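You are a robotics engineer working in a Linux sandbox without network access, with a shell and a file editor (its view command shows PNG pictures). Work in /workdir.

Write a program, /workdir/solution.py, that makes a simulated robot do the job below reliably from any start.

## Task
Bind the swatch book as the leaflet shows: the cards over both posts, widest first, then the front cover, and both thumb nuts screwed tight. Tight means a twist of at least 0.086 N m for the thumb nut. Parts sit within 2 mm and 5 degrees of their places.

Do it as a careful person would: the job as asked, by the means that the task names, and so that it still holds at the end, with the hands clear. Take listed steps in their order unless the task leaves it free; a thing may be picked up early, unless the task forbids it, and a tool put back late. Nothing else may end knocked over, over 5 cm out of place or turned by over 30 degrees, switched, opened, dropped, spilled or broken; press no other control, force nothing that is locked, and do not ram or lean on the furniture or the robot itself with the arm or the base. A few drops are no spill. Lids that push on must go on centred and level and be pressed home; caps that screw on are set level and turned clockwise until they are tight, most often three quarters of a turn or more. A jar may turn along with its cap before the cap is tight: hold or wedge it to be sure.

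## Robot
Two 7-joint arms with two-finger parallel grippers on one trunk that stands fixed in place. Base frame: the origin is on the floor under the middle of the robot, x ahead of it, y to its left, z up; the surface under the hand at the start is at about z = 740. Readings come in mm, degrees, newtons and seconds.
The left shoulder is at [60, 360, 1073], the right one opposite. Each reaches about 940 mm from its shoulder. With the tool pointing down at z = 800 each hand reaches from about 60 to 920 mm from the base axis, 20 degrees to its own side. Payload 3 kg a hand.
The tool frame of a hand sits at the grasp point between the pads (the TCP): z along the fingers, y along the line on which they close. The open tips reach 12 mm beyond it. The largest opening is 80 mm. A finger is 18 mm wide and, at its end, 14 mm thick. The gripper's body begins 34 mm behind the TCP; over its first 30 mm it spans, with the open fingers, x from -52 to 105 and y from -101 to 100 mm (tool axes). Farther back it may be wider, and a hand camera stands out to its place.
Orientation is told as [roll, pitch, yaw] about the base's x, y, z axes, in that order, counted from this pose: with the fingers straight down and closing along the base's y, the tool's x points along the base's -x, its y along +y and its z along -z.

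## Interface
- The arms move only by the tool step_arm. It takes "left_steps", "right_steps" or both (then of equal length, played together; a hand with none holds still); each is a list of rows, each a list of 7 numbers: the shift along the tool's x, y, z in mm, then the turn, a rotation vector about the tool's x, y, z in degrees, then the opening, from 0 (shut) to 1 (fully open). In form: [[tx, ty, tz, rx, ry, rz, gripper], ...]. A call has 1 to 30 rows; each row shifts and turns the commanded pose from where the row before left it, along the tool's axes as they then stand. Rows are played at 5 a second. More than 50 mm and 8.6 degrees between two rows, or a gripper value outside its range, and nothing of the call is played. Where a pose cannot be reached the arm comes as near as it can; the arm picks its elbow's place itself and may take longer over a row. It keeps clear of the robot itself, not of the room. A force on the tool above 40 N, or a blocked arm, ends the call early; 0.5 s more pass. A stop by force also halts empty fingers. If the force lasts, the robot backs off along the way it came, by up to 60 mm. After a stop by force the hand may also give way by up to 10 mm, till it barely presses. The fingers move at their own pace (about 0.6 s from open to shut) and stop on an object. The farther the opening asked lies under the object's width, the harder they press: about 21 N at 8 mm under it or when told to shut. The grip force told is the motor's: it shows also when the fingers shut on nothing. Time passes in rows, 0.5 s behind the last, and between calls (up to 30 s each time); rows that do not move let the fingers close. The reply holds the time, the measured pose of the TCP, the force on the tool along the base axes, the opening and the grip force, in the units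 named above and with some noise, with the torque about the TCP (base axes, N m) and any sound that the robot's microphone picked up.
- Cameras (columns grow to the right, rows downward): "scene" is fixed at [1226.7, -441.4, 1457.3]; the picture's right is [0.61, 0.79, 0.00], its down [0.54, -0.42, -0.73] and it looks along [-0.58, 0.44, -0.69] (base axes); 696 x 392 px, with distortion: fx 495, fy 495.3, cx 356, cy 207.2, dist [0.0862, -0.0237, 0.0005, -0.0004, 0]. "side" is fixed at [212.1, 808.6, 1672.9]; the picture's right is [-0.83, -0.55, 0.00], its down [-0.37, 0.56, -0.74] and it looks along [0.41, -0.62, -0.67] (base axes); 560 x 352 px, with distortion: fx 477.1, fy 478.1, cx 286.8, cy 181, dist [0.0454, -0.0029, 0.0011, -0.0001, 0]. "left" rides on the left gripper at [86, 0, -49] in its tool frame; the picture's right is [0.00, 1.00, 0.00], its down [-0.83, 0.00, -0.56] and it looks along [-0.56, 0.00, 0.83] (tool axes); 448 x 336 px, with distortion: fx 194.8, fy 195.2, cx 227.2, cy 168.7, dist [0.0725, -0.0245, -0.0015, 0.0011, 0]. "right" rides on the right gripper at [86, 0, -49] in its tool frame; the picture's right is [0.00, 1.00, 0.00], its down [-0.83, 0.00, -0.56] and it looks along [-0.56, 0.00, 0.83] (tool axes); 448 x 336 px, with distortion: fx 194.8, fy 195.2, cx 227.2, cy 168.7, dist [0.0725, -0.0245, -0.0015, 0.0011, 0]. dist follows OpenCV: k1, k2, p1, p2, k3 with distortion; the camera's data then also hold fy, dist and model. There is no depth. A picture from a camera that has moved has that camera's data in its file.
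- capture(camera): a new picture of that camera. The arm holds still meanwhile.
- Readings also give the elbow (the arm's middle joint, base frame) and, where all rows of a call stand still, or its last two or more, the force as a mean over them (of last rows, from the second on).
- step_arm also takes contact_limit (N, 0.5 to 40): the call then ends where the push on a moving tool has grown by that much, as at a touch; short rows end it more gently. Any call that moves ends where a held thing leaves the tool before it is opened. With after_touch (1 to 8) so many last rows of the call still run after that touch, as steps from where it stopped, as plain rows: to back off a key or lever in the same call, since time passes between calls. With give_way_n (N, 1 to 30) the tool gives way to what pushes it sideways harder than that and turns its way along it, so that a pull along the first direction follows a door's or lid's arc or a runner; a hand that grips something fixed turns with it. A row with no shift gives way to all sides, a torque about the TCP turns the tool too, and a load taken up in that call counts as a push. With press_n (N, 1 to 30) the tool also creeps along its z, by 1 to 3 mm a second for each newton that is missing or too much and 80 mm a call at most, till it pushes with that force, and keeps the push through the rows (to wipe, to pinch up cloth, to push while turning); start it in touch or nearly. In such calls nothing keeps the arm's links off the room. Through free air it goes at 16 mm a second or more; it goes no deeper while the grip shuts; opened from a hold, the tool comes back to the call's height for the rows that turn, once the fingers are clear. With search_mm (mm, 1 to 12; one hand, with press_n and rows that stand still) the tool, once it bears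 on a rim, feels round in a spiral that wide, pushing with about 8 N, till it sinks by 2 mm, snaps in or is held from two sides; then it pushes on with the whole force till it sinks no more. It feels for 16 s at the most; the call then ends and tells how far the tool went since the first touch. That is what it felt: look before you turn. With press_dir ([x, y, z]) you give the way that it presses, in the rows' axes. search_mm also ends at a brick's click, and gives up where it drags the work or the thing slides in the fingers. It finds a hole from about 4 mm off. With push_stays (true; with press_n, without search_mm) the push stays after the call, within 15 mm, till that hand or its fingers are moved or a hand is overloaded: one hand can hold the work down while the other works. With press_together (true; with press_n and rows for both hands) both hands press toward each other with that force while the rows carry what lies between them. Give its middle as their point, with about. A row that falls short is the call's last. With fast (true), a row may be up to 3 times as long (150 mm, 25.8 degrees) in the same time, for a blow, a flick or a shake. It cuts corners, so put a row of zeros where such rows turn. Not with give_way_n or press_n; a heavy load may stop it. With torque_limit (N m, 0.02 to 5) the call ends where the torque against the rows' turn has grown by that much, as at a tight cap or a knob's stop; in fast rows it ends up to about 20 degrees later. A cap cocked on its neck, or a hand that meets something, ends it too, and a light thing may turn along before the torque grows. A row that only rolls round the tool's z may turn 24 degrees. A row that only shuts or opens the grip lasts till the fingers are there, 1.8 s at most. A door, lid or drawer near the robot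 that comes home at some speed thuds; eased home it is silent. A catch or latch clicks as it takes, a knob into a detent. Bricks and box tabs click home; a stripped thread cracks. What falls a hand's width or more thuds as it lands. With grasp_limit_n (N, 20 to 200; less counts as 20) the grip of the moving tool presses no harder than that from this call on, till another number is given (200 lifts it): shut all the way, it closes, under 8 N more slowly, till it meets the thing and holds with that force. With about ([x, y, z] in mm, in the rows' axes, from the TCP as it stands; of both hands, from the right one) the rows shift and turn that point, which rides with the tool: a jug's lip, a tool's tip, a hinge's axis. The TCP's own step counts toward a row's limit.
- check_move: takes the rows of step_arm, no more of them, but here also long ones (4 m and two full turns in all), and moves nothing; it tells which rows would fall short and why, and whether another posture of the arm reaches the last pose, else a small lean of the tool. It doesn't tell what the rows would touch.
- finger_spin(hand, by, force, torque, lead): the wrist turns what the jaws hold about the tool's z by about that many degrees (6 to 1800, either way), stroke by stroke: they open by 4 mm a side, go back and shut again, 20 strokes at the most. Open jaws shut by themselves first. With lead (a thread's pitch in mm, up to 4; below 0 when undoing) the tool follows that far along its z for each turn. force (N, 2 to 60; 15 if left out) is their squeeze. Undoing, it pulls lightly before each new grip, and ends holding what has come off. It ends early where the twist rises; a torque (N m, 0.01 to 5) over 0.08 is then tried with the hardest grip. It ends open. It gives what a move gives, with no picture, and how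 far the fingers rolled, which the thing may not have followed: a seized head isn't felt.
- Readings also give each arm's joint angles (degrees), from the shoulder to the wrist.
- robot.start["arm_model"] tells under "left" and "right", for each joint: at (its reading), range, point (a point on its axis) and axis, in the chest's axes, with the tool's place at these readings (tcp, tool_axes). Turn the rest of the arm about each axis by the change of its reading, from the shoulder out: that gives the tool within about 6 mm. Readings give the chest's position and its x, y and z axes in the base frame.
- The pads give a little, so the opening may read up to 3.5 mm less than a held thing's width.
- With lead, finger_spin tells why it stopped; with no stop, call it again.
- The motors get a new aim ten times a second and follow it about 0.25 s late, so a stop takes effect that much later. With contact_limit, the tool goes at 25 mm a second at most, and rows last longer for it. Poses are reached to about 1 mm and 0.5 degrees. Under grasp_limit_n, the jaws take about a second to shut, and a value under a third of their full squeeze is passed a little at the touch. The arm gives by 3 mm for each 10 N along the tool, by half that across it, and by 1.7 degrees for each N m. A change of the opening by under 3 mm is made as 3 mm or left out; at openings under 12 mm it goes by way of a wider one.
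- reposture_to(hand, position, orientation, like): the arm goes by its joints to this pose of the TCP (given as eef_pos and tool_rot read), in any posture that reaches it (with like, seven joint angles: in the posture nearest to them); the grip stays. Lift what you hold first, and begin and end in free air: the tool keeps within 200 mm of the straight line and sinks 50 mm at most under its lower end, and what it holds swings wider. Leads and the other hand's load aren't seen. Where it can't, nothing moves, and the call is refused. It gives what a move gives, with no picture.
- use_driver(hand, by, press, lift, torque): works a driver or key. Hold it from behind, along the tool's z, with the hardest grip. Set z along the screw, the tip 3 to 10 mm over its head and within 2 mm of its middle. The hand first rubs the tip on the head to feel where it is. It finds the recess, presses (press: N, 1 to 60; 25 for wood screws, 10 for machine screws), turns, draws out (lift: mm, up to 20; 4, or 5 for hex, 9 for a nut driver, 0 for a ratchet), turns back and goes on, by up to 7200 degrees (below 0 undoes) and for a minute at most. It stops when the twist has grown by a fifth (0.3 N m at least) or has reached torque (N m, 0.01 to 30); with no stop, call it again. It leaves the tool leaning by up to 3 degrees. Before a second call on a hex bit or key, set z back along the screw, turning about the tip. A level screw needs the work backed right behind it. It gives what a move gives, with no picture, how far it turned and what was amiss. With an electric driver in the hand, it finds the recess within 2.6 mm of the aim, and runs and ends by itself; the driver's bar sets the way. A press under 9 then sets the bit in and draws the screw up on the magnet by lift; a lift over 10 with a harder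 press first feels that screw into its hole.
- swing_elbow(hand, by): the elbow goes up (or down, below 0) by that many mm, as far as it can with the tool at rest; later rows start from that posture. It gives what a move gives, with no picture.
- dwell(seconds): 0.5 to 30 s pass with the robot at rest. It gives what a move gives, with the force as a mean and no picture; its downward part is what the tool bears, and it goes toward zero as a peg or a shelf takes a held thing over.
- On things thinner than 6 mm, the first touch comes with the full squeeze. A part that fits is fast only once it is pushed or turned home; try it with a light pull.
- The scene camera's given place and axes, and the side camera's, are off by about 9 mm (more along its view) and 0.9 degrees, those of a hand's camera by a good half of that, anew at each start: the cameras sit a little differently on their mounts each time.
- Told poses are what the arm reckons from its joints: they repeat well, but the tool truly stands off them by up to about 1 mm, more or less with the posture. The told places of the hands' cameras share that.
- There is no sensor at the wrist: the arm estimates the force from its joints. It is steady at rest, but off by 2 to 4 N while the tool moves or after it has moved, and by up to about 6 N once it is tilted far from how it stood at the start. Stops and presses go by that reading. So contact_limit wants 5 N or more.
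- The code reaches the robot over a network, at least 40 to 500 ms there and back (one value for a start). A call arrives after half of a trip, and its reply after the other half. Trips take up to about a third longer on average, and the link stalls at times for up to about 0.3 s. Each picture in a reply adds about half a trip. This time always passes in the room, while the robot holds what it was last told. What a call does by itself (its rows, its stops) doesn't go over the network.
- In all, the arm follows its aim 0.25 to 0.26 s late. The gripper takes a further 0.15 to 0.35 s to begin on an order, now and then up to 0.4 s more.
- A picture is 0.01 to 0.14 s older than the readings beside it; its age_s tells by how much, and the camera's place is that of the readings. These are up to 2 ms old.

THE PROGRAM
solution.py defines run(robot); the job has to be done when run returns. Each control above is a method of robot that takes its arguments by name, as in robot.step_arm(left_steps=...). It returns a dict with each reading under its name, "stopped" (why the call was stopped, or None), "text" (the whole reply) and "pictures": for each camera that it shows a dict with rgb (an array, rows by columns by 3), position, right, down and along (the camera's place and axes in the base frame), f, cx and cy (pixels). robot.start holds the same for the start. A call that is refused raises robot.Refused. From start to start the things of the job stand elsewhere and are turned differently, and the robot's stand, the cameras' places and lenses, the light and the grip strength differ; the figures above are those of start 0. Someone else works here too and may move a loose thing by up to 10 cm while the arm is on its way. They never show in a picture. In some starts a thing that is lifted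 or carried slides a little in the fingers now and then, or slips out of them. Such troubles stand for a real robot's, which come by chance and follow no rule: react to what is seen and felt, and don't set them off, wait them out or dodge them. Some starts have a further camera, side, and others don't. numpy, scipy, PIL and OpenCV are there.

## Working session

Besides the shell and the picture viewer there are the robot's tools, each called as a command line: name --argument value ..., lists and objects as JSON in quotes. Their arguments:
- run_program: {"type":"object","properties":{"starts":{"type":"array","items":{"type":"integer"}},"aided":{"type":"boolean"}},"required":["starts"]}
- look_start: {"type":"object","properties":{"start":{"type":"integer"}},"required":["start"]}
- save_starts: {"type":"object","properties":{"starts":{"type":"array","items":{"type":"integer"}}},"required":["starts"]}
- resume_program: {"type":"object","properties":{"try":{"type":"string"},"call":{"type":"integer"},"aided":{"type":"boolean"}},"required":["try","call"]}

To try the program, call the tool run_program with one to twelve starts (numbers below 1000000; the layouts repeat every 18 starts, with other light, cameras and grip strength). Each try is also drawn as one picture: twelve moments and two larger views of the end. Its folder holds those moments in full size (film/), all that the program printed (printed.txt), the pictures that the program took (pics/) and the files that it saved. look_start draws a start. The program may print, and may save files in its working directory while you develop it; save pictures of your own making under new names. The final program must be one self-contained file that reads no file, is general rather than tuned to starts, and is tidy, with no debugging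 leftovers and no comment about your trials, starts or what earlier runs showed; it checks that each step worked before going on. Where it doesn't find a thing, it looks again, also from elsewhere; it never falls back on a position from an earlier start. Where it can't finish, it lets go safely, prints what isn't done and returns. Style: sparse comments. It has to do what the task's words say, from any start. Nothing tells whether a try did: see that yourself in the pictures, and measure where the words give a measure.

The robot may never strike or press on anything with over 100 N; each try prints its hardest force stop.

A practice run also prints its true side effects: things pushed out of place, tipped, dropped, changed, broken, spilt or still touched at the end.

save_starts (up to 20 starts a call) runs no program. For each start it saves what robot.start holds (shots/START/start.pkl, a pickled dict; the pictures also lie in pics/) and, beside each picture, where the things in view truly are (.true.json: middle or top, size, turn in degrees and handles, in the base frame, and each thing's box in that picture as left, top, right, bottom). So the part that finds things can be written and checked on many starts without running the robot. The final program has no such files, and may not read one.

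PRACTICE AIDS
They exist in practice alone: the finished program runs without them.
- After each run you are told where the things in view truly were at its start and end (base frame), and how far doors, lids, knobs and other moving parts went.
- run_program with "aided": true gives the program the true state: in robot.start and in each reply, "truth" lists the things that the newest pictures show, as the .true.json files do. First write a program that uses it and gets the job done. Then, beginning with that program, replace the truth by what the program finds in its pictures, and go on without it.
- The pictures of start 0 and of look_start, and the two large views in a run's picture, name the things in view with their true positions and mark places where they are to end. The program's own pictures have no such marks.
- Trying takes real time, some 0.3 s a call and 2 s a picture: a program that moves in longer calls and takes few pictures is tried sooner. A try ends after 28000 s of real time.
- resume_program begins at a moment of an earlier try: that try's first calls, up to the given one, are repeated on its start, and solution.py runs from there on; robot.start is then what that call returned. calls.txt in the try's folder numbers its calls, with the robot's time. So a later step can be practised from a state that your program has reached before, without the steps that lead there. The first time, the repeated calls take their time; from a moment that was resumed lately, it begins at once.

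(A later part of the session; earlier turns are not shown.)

run_program --starts '[416,417,422,424,425,430,431,5009,72001,240003,480014,900007]'

```text
start 416: the program ran to its end; ended at 937 s after 420 calls; force stops 0; side effects: none; picture: runs/044_start416/film.png
truly, at the start (base frame, mm): purple swatch card middle [710.0, -355.0, 755.0], turned 0.0 degrees; orange swatch card middle [615.0, 145.0, 755.0], turned -90.0 degrees; green swatch card middle [805.0, 145.0, 755.0], turned -90.0 degrees; yellow swatch card middle [710.0, -445.0, 755.0], turned 0.0 degrees; red swatch card middle [710.0, -265.0, 755.0], turned 0.0 degrees; front cover middle [710.0, 145.0, 755.0], turned -90.0 degrees; thumb nut middle [625.0, -58.0, 752.0], turned -90.0 degrees; thumb nut middle [612.0, -128.0, 752.0], turned 70.0 degrees; swatch project board middle [710.0, -105.0, 747.0], turned -90.0 degrees; back cover middle [740.0, -105.0, 761.0], turned -90.0 degrees
truly, at the end (base frame, mm): purple swatch card middle [743.0, -105.0, 751.0], turned -91.0 degrees; orange swatch card middle [746.0, -105.0, 754.0], turned -90.0 degrees; green swatch card middle [747.0, -105.0, 757.0], turned -90.0 degrees; yellow swatch card middle [750.0, -105.0, 760.0], turned -90.0 degrees; red swatch card middle [753.0, -105.0, 763.0], turned -90.0 degrees; front cover middle [755.0, -105.0, 766.0], turned -90.0 degrees; thumb nut middle [760.0, -53.0, 774.0], turned -115.0 degrees; thumb nut middle [760.0, -157.0, 774.0], turned 40.0 degrees; swatch project board middle [710.0, -105.0, 747.0], turned -90.0 degrees; back cover middle [740.0, -105.0, 761.0], turned -90.0 degrees
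Setback with the 53 mm card: stopped in row 6 (right hand): the held thing left the tool.
The swatch book is bound.

start 417: the program ran to its end; ended at 914 s after 400 calls; force stops 0; side effects: none; picture: runs/044_start417/film.png
truly, at the start (base frame, mm): purple swatch card middle [710.0, -255.0, 755.0], turned 0.0 degrees; orange swatch card middle [615.0, 245.0, 755.0], turned -90.0 degrees; green swatch card middle [805.0, 245.0, 755.0], turned -90.0 degrees; yellow swatch card middle [710.0, -345.0, 755.0], turned 0.0 degrees; red swatch card middle [710.0, -165.0, 755.0], turned 0.0 degrees; front cover middle [710.0, 245.0, 755.0], turned -90.0 degrees; thumb nut middle [625.0, 42.0, 752.0], turned -90.0 degrees; thumb nut middle [616.0, -31.0, 752.0], turned -131.0 degrees; swatch project board middle [710.0, -5.0, 747.0], turned -90.0 degrees; back cover middle [740.0, -5.0, 761.0], turned -90.0 degrees
truly, at the end (base frame, mm): purple swatch card middle [743.0, -6.0, 751.0], turned -90.0 degrees; orange swatch card middle [745.0, -5.0, 754.0], turned -90.0 degrees; green swatch card middle [748.0, -5.0, 757.0], turned -90.0 degrees; yellow swatch card middle [751.0, -6.0, 760.0], turned -90.0 degrees; red swatch card middle [753.0, -5.0, 763.0], turned -90.0 degrees; front cover middle [756.0, -5.0, 766.0], turned -90.0 degrees; thumb nut middle [760.0, 47.0, 774.0], turned -114.0 degrees; thumb nut middle [760.0, -57.0, 774.0], turned -168.0 degrees
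Setback with the second thumb nut: stopped in row 8 (right hand): the held thing left the tool.
The swatch book is bound.

start 422: the program ran to its end; ended at 1054 s after 435 calls; force stops 0; side effects: none; picture: runs/044_start422/film.png
truly, at the start (base frame, mm): purple swatch card middle [760.0, -155.0, 755.0], turned 0.0 degrees; orange swatch card middle [665.0, 345.0, 755.0], turned -90.0 degrees; green swatch card middle [855.0, 345.0, 755.0], turned -90.0 degrees; yellow swatch card middle [760.0, -245.0, 755.0], turned 0.0 degrees; red swatch card middle [760.0, -65.0, 755.0], turned 0.0 degrees; front cover middle [760.0, 345.0, 755.0], turned -90.0 degrees; thumb nut middle [682.0, 162.0, 752.0], turned 132.0 degrees; thumb nut middle [675.0, 48.0, 752.0], turned -90.0 degrees; swatch project board middle [760.0, 95.0, 747.0], turned -90.0 degrees; back cover middle [790.0, 95.0, 761.0], turned -90.0 degrees
truly, at the end (base frame, mm): purple swatch card middle [793.0, 95.0, 751.0], turned -90.0 degrees; orange swatch card middle [795.0, 95.0, 754.0], turned -90.0 degrees; green swatch card middle [797.0, 96.0, 757.0], turned -90.0 degrees; yellow swatch card middle [800.0, 95.0, 760.0], turned -90.0 degrees; red swatch card middle [802.0, 95.0, 763.0], turned -90.0 degrees; front cover middle [805.0, 96.0, 766.0], turned -90.0 degrees; thumb nut middle [810.0, 147.0, 774.0], turned 97.0 degrees; thumb nut middle [809.0, 43.0, 774.0], turned -127.0 degrees; swatch project board middle [759.0, 95.0, 747.0], turned -90.0 degrees; back cover middle [790.0, 95.0, 761.0], turned -90.0 degrees
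The swatch book is bound.

start 424: the program ran to its end; ended at 1127 s after 477 calls; force stops 0; side effects: none; picture: runs/044_start424/film.png
truly, at the start (base frame, mm): purple swatch card middle [710.0, -255.0, 755.0], turned 0.0 degrees; orange swatch card middle [615.0, 245.0, 755.0], turned -90.0 degrees; green swatch card middle [805.0, 245.0, 755.0], turned -90.0 degrees; yellow swatch card middle [710.0, -345.0, 755.0], turned 0.0 degrees; red swatch card middle [710.0, -165.0, 755.0], turned 0.0 degrees; front cover middle [710.0, 245.0, 755.0], turned -90.0 degrees; thumb nut middle [625.0, 42.0, 752.0], turned -90.0 degrees; thumb nut middle [642.0, -28.0, 752.0], turned -70.0 degrees; swatch project board middle [710.0, -5.0, 747.0], turned -90.0 degrees; back cover middle [740.0, -5.0, 761.0], turned -90.0 degrees
truly, at the end (base frame, mm): purple swatch card middle [741.0, -6.0, 751.0], turned -90.0 degrees; orange swatch card middle [744.0, -6.0, 754.0], turned -90.0 degrees; green swatch card middle [747.0, -5.0, 757.0], turned -90.0 degrees; yellow swatch card middle [749.0, -6.0, 760.0], turned -90.0 degrees; red swatch card middle [751.0, -6.0, 763.0], turned -90.0 degrees; front cover middle [754.0, -5.0, 766.0], turned -90.0 degrees; thumb nut middle [759.0, 47.0, 774.0], turned -113.0 degrees; thumb nut middle [759.0, -57.0, 774.0], turned -99.0 degrees
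Setback with the 48 mm card: stopped in row 4 (left hand): the held thing left the tool.
Setback with the 43 mm card: stopped in row 6 (right hand): the held thing left the tool.
Setback with the front cover: the card slipped.
Setback with the second thumb nut: stopped in row 5 (right hand): the held thing left the tool.
The swatch book is bound.

start 425: the program ran to its end; ended at 987 s after 426 calls; force stops 0; side effects: none; picture: runs/044_start425/film.png
truly, at the start (base frame, mm): purple swatch card middle [760.0, -255.0, 755.0], turned 0.0 degrees; orange swatch card middle [665.0, 245.0, 755.0], turned -90.0 degrees; green swatch card middle [855.0, 245.0, 755.0], turned -90.0 degrees; yellow swatch card middle [760.0, -345.0, 755.0], turned 0.0 degrees; red swatch card middle [760.0, -165.0, 755.0], turned 0.0 degrees; front cover middle [760.0, 245.0, 755.0], turned -90.0 degrees; thumb nut middle [675.0, 42.0, 752.0], turned -90.0 degrees; thumb nut middle [677.0, -34.0, 752.0], turned -105.0 degrees; swatch project board middle [760.0, -5.0, 747.0], turned -90.0 degrees; back cover middle [790.0, -5.0, 761.0], turned -90.0 degrees
truly, at the end (base frame, mm): purple swatch card middle [792.0, -5.0, 751.0], turned -90.0 degrees; orange swatch card middle [795.0, -5.0, 754.0], turned -90.0 degrees; green swatch card middle [797.0, -5.0, 757.0], turned -90.0 degrees; yellow swatch card middle [800.0, -5.0, 760.0], turned -90.0 degrees; red swatch card middle [803.0, -5.0, 763.0], turned -90.0 degrees; front cover middle [805.0, -5.0, 766.0], turned -90.0 degrees; thumb nut middle [809.0, -58.0, 774.0], turned -123.0 degrees; thumb nut middle [810.0, 46.0, 774.0], turned -134.0 degrees
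The swatch book is bound.

start 430: the program ran to its end; ended at 990 s after 410 calls; force stops 0; side effects: none; picture: runs/044_start430/film.png
truly, at the start (base frame, mm): purple swatch card middle [710.0, -205.0, 755.0], turned 0.0 degrees; orange swatch card middle [615.0, 295.0, 755.0], turned -90.0 degrees; green swatch card middle [805.0, 295.0, 755.0], turned -90.0 degrees; yellow swatch card middle [710.0, -295.0, 755.0], turned 0.0 degrees; red swatch card middle [710.0, -115.0, 755.0], turned 0.0 degrees; front cover middle [710.0, 295.0, 755.0], turned -90.0 degrees; thumb nut middle [625.0, 92.0, 752.0], turned -90.0 degrees; thumb nut middle [625.0, -2.0, 752.0], turned -90.0 degrees; swatch project board middle [710.0, 45.0, 747.0], turned -90.0 degrees; back cover middle [740.0, 45.0, 761.0], turned -90.0 degrees
truly, at the end (base frame, mm): purple swatch card middle [743.0, 43.0, 751.0], turned -90.0 degrees; orange swatch card middle [745.0, 43.0, 754.0], turned -90.0 degrees; green swatch card middle [748.0, 43.0, 757.0], turned -90.0 degrees; yellow swatch card middle [751.0, 44.0, 760.0], turned -90.0 degrees; red swatch card middle [753.0, 44.0, 763.0], turned -89.0 degrees; front cover middle [756.0, 44.0, 766.0], turned -89.0 degrees; thumb nut middle [760.0, 96.0, 774.0], turned -115.0 degrees; thumb nut middle [760.0, -8.0, 774.0], turned -118.0 degrees; swatch project board middle [710.0, 44.0, 747.0], turned -90.0 degrees; back cover middle [740.0, 44.0, 761.0], turned -90.0 degrees
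The swatch book is bound.

start 431: the program ran to its end; ended at 975 s after 420 calls; force stops 0; side effects: none; picture: runs/044_start431/film.png
truly, at the start (base frame, mm): purple swatch card middle [710.0, -255.0, 755.0], turned 0.0 degrees; orange swatch card middle [615.0, 245.0, 755.0], turned -90.0 degrees; green swatch card middle [805.0, 245.0, 755.0], turned -90.0 degrees; yellow swatch card middle [710.0, -345.0, 755.0], turned 0.0 degrees; red swatch card middle [710.0, -165.0, 755.0], turned 0.0 degrees; front cover middle [710.0, 245.0, 755.0], turned -90.0 degrees; thumb nut middle [632.0, 50.0, 752.0], turned -36.0 degrees; thumb nut middle [641.0, -26.0, 752.0], turned -70.0 degrees; swatch project board middle [710.0, -5.0, 747.0], turned -90.0 degrees; back cover middle [740.0, -5.0, 761.0], turned -90.0 degrees
truly, at the end (base frame, mm): purple swatch card middle [743.0, -6.0, 751.0], turned -90.0 degrees; orange swatch card middle [746.0, -6.0, 754.0], turned -91.0 degrees; green swatch card middle [748.0, -5.0, 757.0], turned -90.0 degrees; yellow swatch card middle [751.0, -5.0, 760.0], turned -90.0 degrees; red swatch card middle [753.0, -5.0, 763.0], turned -90.0 degrees; front cover middle [756.0, -5.0, 766.0], turned -90.0 degrees; thumb nut middle [760.0, 47.0, 774.0], turned -68.0 degrees; thumb nut middle [760.0, -57.0, 774.0], turned -107.0 degrees
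Setback with the 38 mm card: stopped in row 6 (left hand): the held thing left the tool.
The swatch book is bound.

start 5009: the program ran to its end; ended at 1064 s after 404 calls; force stops 0; side effects: none; picture: runs/044_start5009/film.png
truly, at the start (base frame, mm): purple swatch card middle [710.0, -205.0, 755.0], turned 0.0 degrees; orange swatch card middle [615.0, 295.0, 755.0], turned -90.0 degrees; green swatch card middle [805.0, 295.0, 755.0], turned -90.0 degrees; yellow swatch card middle [710.0, -295.0, 755.0], turned 0.0 degrees; red swatch card middle [710.0, -115.0, 755.0], turned 0.0 degrees; front cover middle [710.0, 295.0, 755.0], turned -90.0 degrees; thumb nut middle [644.0, 94.0, 752.0], turned 60.0 degrees; thumb nut middle [633.0, 11.0, 752.0], turned -152.0 degrees; swatch project board middle [710.0, 45.0, 747.0], turned -90.0 degrees; back cover middle [740.0, 45.0, 761.0], turned -90.0 degrees
truly, at the end (base frame, mm): purple swatch card middle [742.0, 44.0, 751.0], turned -90.0 degrees; orange swatch card middle [744.0, 44.0, 754.0], turned -90.0 degrees; green swatch card middle [748.0, 45.0, 757.0], turned -90.0 degrees; yellow swatch card middle [749.0, 45.0, 760.0], turned -90.0 degrees; red swatch card middle [752.0, 45.0, 763.0], turned -90.0 degrees; front cover middle [756.0, 45.0, 766.0], turned -90.0 degrees; thumb nut middle [760.0, 96.0, 774.0], turned 32.0 degrees; thumb nut middle [759.0, -8.0, 774.0], turned 178.0 degrees; swatch project board middle [710.0, 45.0, 747.0], turned -90.0 degrees; back cover middle [740.0, 45.0, 761.0], turned -90.0 degrees
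The swatch book is bound.

start 72001: the program ran to its end; ended at 986 s after 419 calls; force stops 0; side effects: none; picture: runs/044_start72001/film.png
truly, at the start (base frame, mm): purple swatch card middle [760.0, -155.0, 755.0], turned 0.0 degrees; orange swatch card middle [665.0, 345.0, 755.0], turned -90.0 degrees; green swatch card middle [855.0, 345.0, 755.0], turned -90.0 degrees; yellow swatch card middle [760.0, -245.0, 755.0], turned 0.0 degrees; red swatch card middle [760.0, -65.0, 755.0], turned 0.0 degrees; front cover middle [760.0, 345.0, 755.0], turned -90.0 degrees; thumb nut middle [667.0, 128.0, 752.0], turned 95.0 degrees; thumb nut middle [664.0, 49.0, 752.0], turned 69.0 degrees
truly, at the end (base frame, mm): purple swatch card middle [794.0, 94.0, 751.0], turned -90.0 degrees; orange swatch card middle [795.0, 93.0, 754.0], turned -90.0 degrees; green swatch card middle [798.0, 95.0, 757.0], turned -90.0 degrees; yellow swatch card middle [801.0, 95.0, 760.0], turned -90.0 degrees; red swatch card middle [803.0, 94.0, 763.0], turned -90.0 degrees; front cover middle [806.0, 95.0, 766.0], turned -90.0 degrees; thumb nut middle [810.0, 146.0, 774.0], turned 62.0 degrees; thumb nut middle [810.0, 42.0, 774.0], turned 32.0 degrees; swatch project board middle [760.0, 94.0, 747.0], turned -90.0 degrees; back cover middle [790.0, 94.0, 761.0], turned -90.0 degrees
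The swatch book is bound.

start 240003: the program ran to its end; ended at 869 s after 393 calls; force stops 0; side effects: none; picture: runs/044_start240003/film.png
truly, at the start (base frame, mm): purple swatch card middle [760.0, -305.0, 755.0], turned 0.0 degrees; orange swatch card middle [665.0, 195.0, 755.0], turned -90.0 degrees; green swatch card middle [855.0, 195.0, 755.0], turned -90.0 degrees; yellow swatch card middle [760.0, -395.0, 755.0], turned 0.0 degrees; red swatch card middle [760.0, -215.0, 755.0], turned 0.0 degrees; front cover middle [760.0, 195.0, 755.0], turned -90.0 degrees; thumb nut middle [675.0, -8.0, 752.0], turned -90.0 degrees; thumb nut middle [678.0, -71.0, 752.0], turned 41.0 degrees; swatch project board middle [760.0, -55.0, 747.0], turned -90.0 degrees; back cover middle [790.0, -55.0, 761.0], turned -90.0 degrees
truly, at the end (base frame, mm): purple swatch card middle [792.0, -56.0, 751.0], turned -90.0 degrees; orange swatch card middle [795.0, -56.0, 754.0], turned -90.0 degrees; green swatch card middle [798.0, -56.0, 757.0], turned -90.0 degrees; yellow swatch card middle [800.0, -56.0, 760.0], turned -90.0 degrees; red swatch card middle [802.0, -56.0, 763.0], turned -90.0 degrees; front cover middle [806.0, -56.0, 766.0], turned -90.0 degrees; thumb nut middle [810.0, -4.0, 774.0], turned -116.0 degrees; thumb nut middle [810.0, -108.0, 774.0], turned 9.0 degrees; swatch project board middle [760.0, -55.0, 747.0], turned -90.0 degrees; back cover middle [790.0, -56.0, 761.0], turned -90.0 degrees
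The swatch book is bound.

start 480014: the program ran to its end; ended at 802 s after 275 calls; force stops 0; side effects: none; picture: runs/044_start480014/film.png
truly, at the start (base frame, mm): purple swatch card middle [760.0, -155.0, 755.0], turned 0.0 degrees; orange swatch card middle [665.0, 345.0, 755.0], turned -90.0 degrees; green swatch card middle [855.0, 345.0, 755.0], turned -90.0 degrees; yellow swatch card middle [760.0, -245.0, 755.0], turned 0.0 degrees; red swatch card middle [760.0, -65.0, 755.0], turned 0.0 degrees; front cover middle [760.0, 345.0, 755.0], turned -90.0 degrees; thumb nut middle [682.0, 162.0, 752.0], turned 132.0 degrees; thumb nut middle [675.0, 48.0, 752.0], turned -90.0 degrees; swatch project board middle [760.0, 95.0, 747.0], turned -90.0 degrees; back cover middle [790.0, 95.0, 761.0], turned -90.0 degrees
truly, at the end (base frame, mm): purple swatch card middle [825.0, -155.0, 755.0], turned 0.0 degrees; orange swatch card middle [665.0, 345.0, 755.0], turned -90.0 degrees; green swatch card middle [855.0, 345.0, 755.0], turned -90.0 degrees; yellow swatch card middle [760.0, -245.0, 755.0], turned 0.0 degrees; red swatch card middle [760.0, -65.0, 755.0], turned 0.0 degrees; front cover middle [760.0, 345.0, 755.0], turned -90.0 degrees; thumb nut middle [682.0, 162.0, 752.0], turned 132.0 degrees; thumb nut middle [675.0, 48.0, 752.0], turned -90.0 degrees; swatch project board middle [760.0, 95.0, 747.0], turned -90.0 degrees; back cover middle [790.0, 95.0, 761.0], turned -90.0 degrees
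Setback with the 58 mm card: the grasp failed.
Setback with the 58 mm card: the grasp failed.
Setback with the 58 mm card: the grasp failed.
Setback with the 58 mm card: the grasp failed.
Setback with the 58 mm card: the grasp failed.
Setback with the 58 mm card: the grasp failed.
Setback with the 58 mm card: the grasp failed.
Setback with the 58 mm card: the grasp failed.
Setback with the 58 mm card: the grasp failed.
Setback with the 58 mm card: the grasp failed.
Setback with the 58 mm card: the grasp failed.
Setback with the 58 mm card: the grasp failed.
Not done: the 58 mm card, the 53 mm card, the 48 mm card, the 43 mm card, the 38 mm card, the front cover, the first thumb nut, the second thumb nut.

start 900007: the program ran to its end; ended at 1124 s after 427 calls; force stops 0; side effects: none; picture: runs/044_start900007/film.png
truly, at the start (base frame, mm): purple swatch card middle [710.0, -155.0, 755.0], turned 0.0 degrees; orange swatch card middle [615.0, 345.0, 755.0], turned -90.0 degrees; green swatch card middle [805.0, 345.0, 755.0], turned -90.0 degrees; yellow swatch card middle [710.0, -245.0, 755.0], turned 0.0 degrees; red swatch card middle [710.0, -65.0, 755.0], turned 0.0 degrees; front cover middle [710.0, 345.0, 755.0], turned -90.0 degrees; thumb nut middle [625.0, 142.0, 752.0], turned -90.0 degrees; thumb nut middle [608.0, 56.0, 752.0], turned -13.0 degrees; swatch project board middle [710.0, 95.0, 747.0], turned -90.0 degrees; back cover middle [740.0, 95.0, 761.0], turned -90.0 degrees
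truly, at the end (base frame, mm): purple swatch card middle [743.0, 95.0, 751.0], turned -91.0 degrees; orange swatch card middle [745.0, 95.0, 754.0], turned -91.0 degrees; green swatch card middle [747.0, 95.0, 757.0], turned -91.0 degrees; yellow swatch card middle [750.0, 94.0, 760.0], turned -90.0 degrees; red swatch card middle [752.0, 94.0, 763.0], turned -90.0 degrees; front cover middle [755.0, 95.0, 766.0], turned -90.0 degrees; thumb nut middle [760.0, 147.0, 774.0], turned -123.0 degrees; thumb nut middle [759.0, 43.0, 774.0], turned -50.0 degrees; swatch project board middle [710.0, 95.0, 747.0], turned -90.0 degrees; back cover middle [740.0, 95.0, 761.0], turned -90.0 degrees
Setback with the 53 mm card: stopped in row 5 (left hand): the held thing left the tool.
The swatch book is bound.
```

```bash
cd /workdir; ls runs/044_start480014 | head -20; cat runs/044_start480014/printed.txt | head -30; ls runs/044_start480014/pics | wc -l; cmp solution.py dev/sol_final5.py && echo same; wc -l solution.py
```

```text
calls.txt
film
film.png
pics
printed.txt
solution.py
Setback with the 58 mm card: the grasp failed.
Setback with the 58 mm card: the grasp failed.
Setback with the 58 mm card: the grasp failed.
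Setback with the 58 mm card: the grasp failed.
Setback with the 58 mm card: the grasp failed.
Setback with the 58 mm card: the grasp failed.
Setback with the 58 mm card: the grasp failed.
Setback with the 58 mm card: the grasp failed.
Setback with the 58 mm card: the grasp failed.
Setback with the 58 mm card: the grasp failed.
Setback with the 58 mm card: the grasp failed.
Setback with the 58 mm card: the grasp failed.
Not done: the 58 mm card, the 53 mm card, the 48 mm card, the 43 mm card, the 38 mm card, the front cover, the first thumb nut, the second thumb nut.
152
same
1418 solution.py
```

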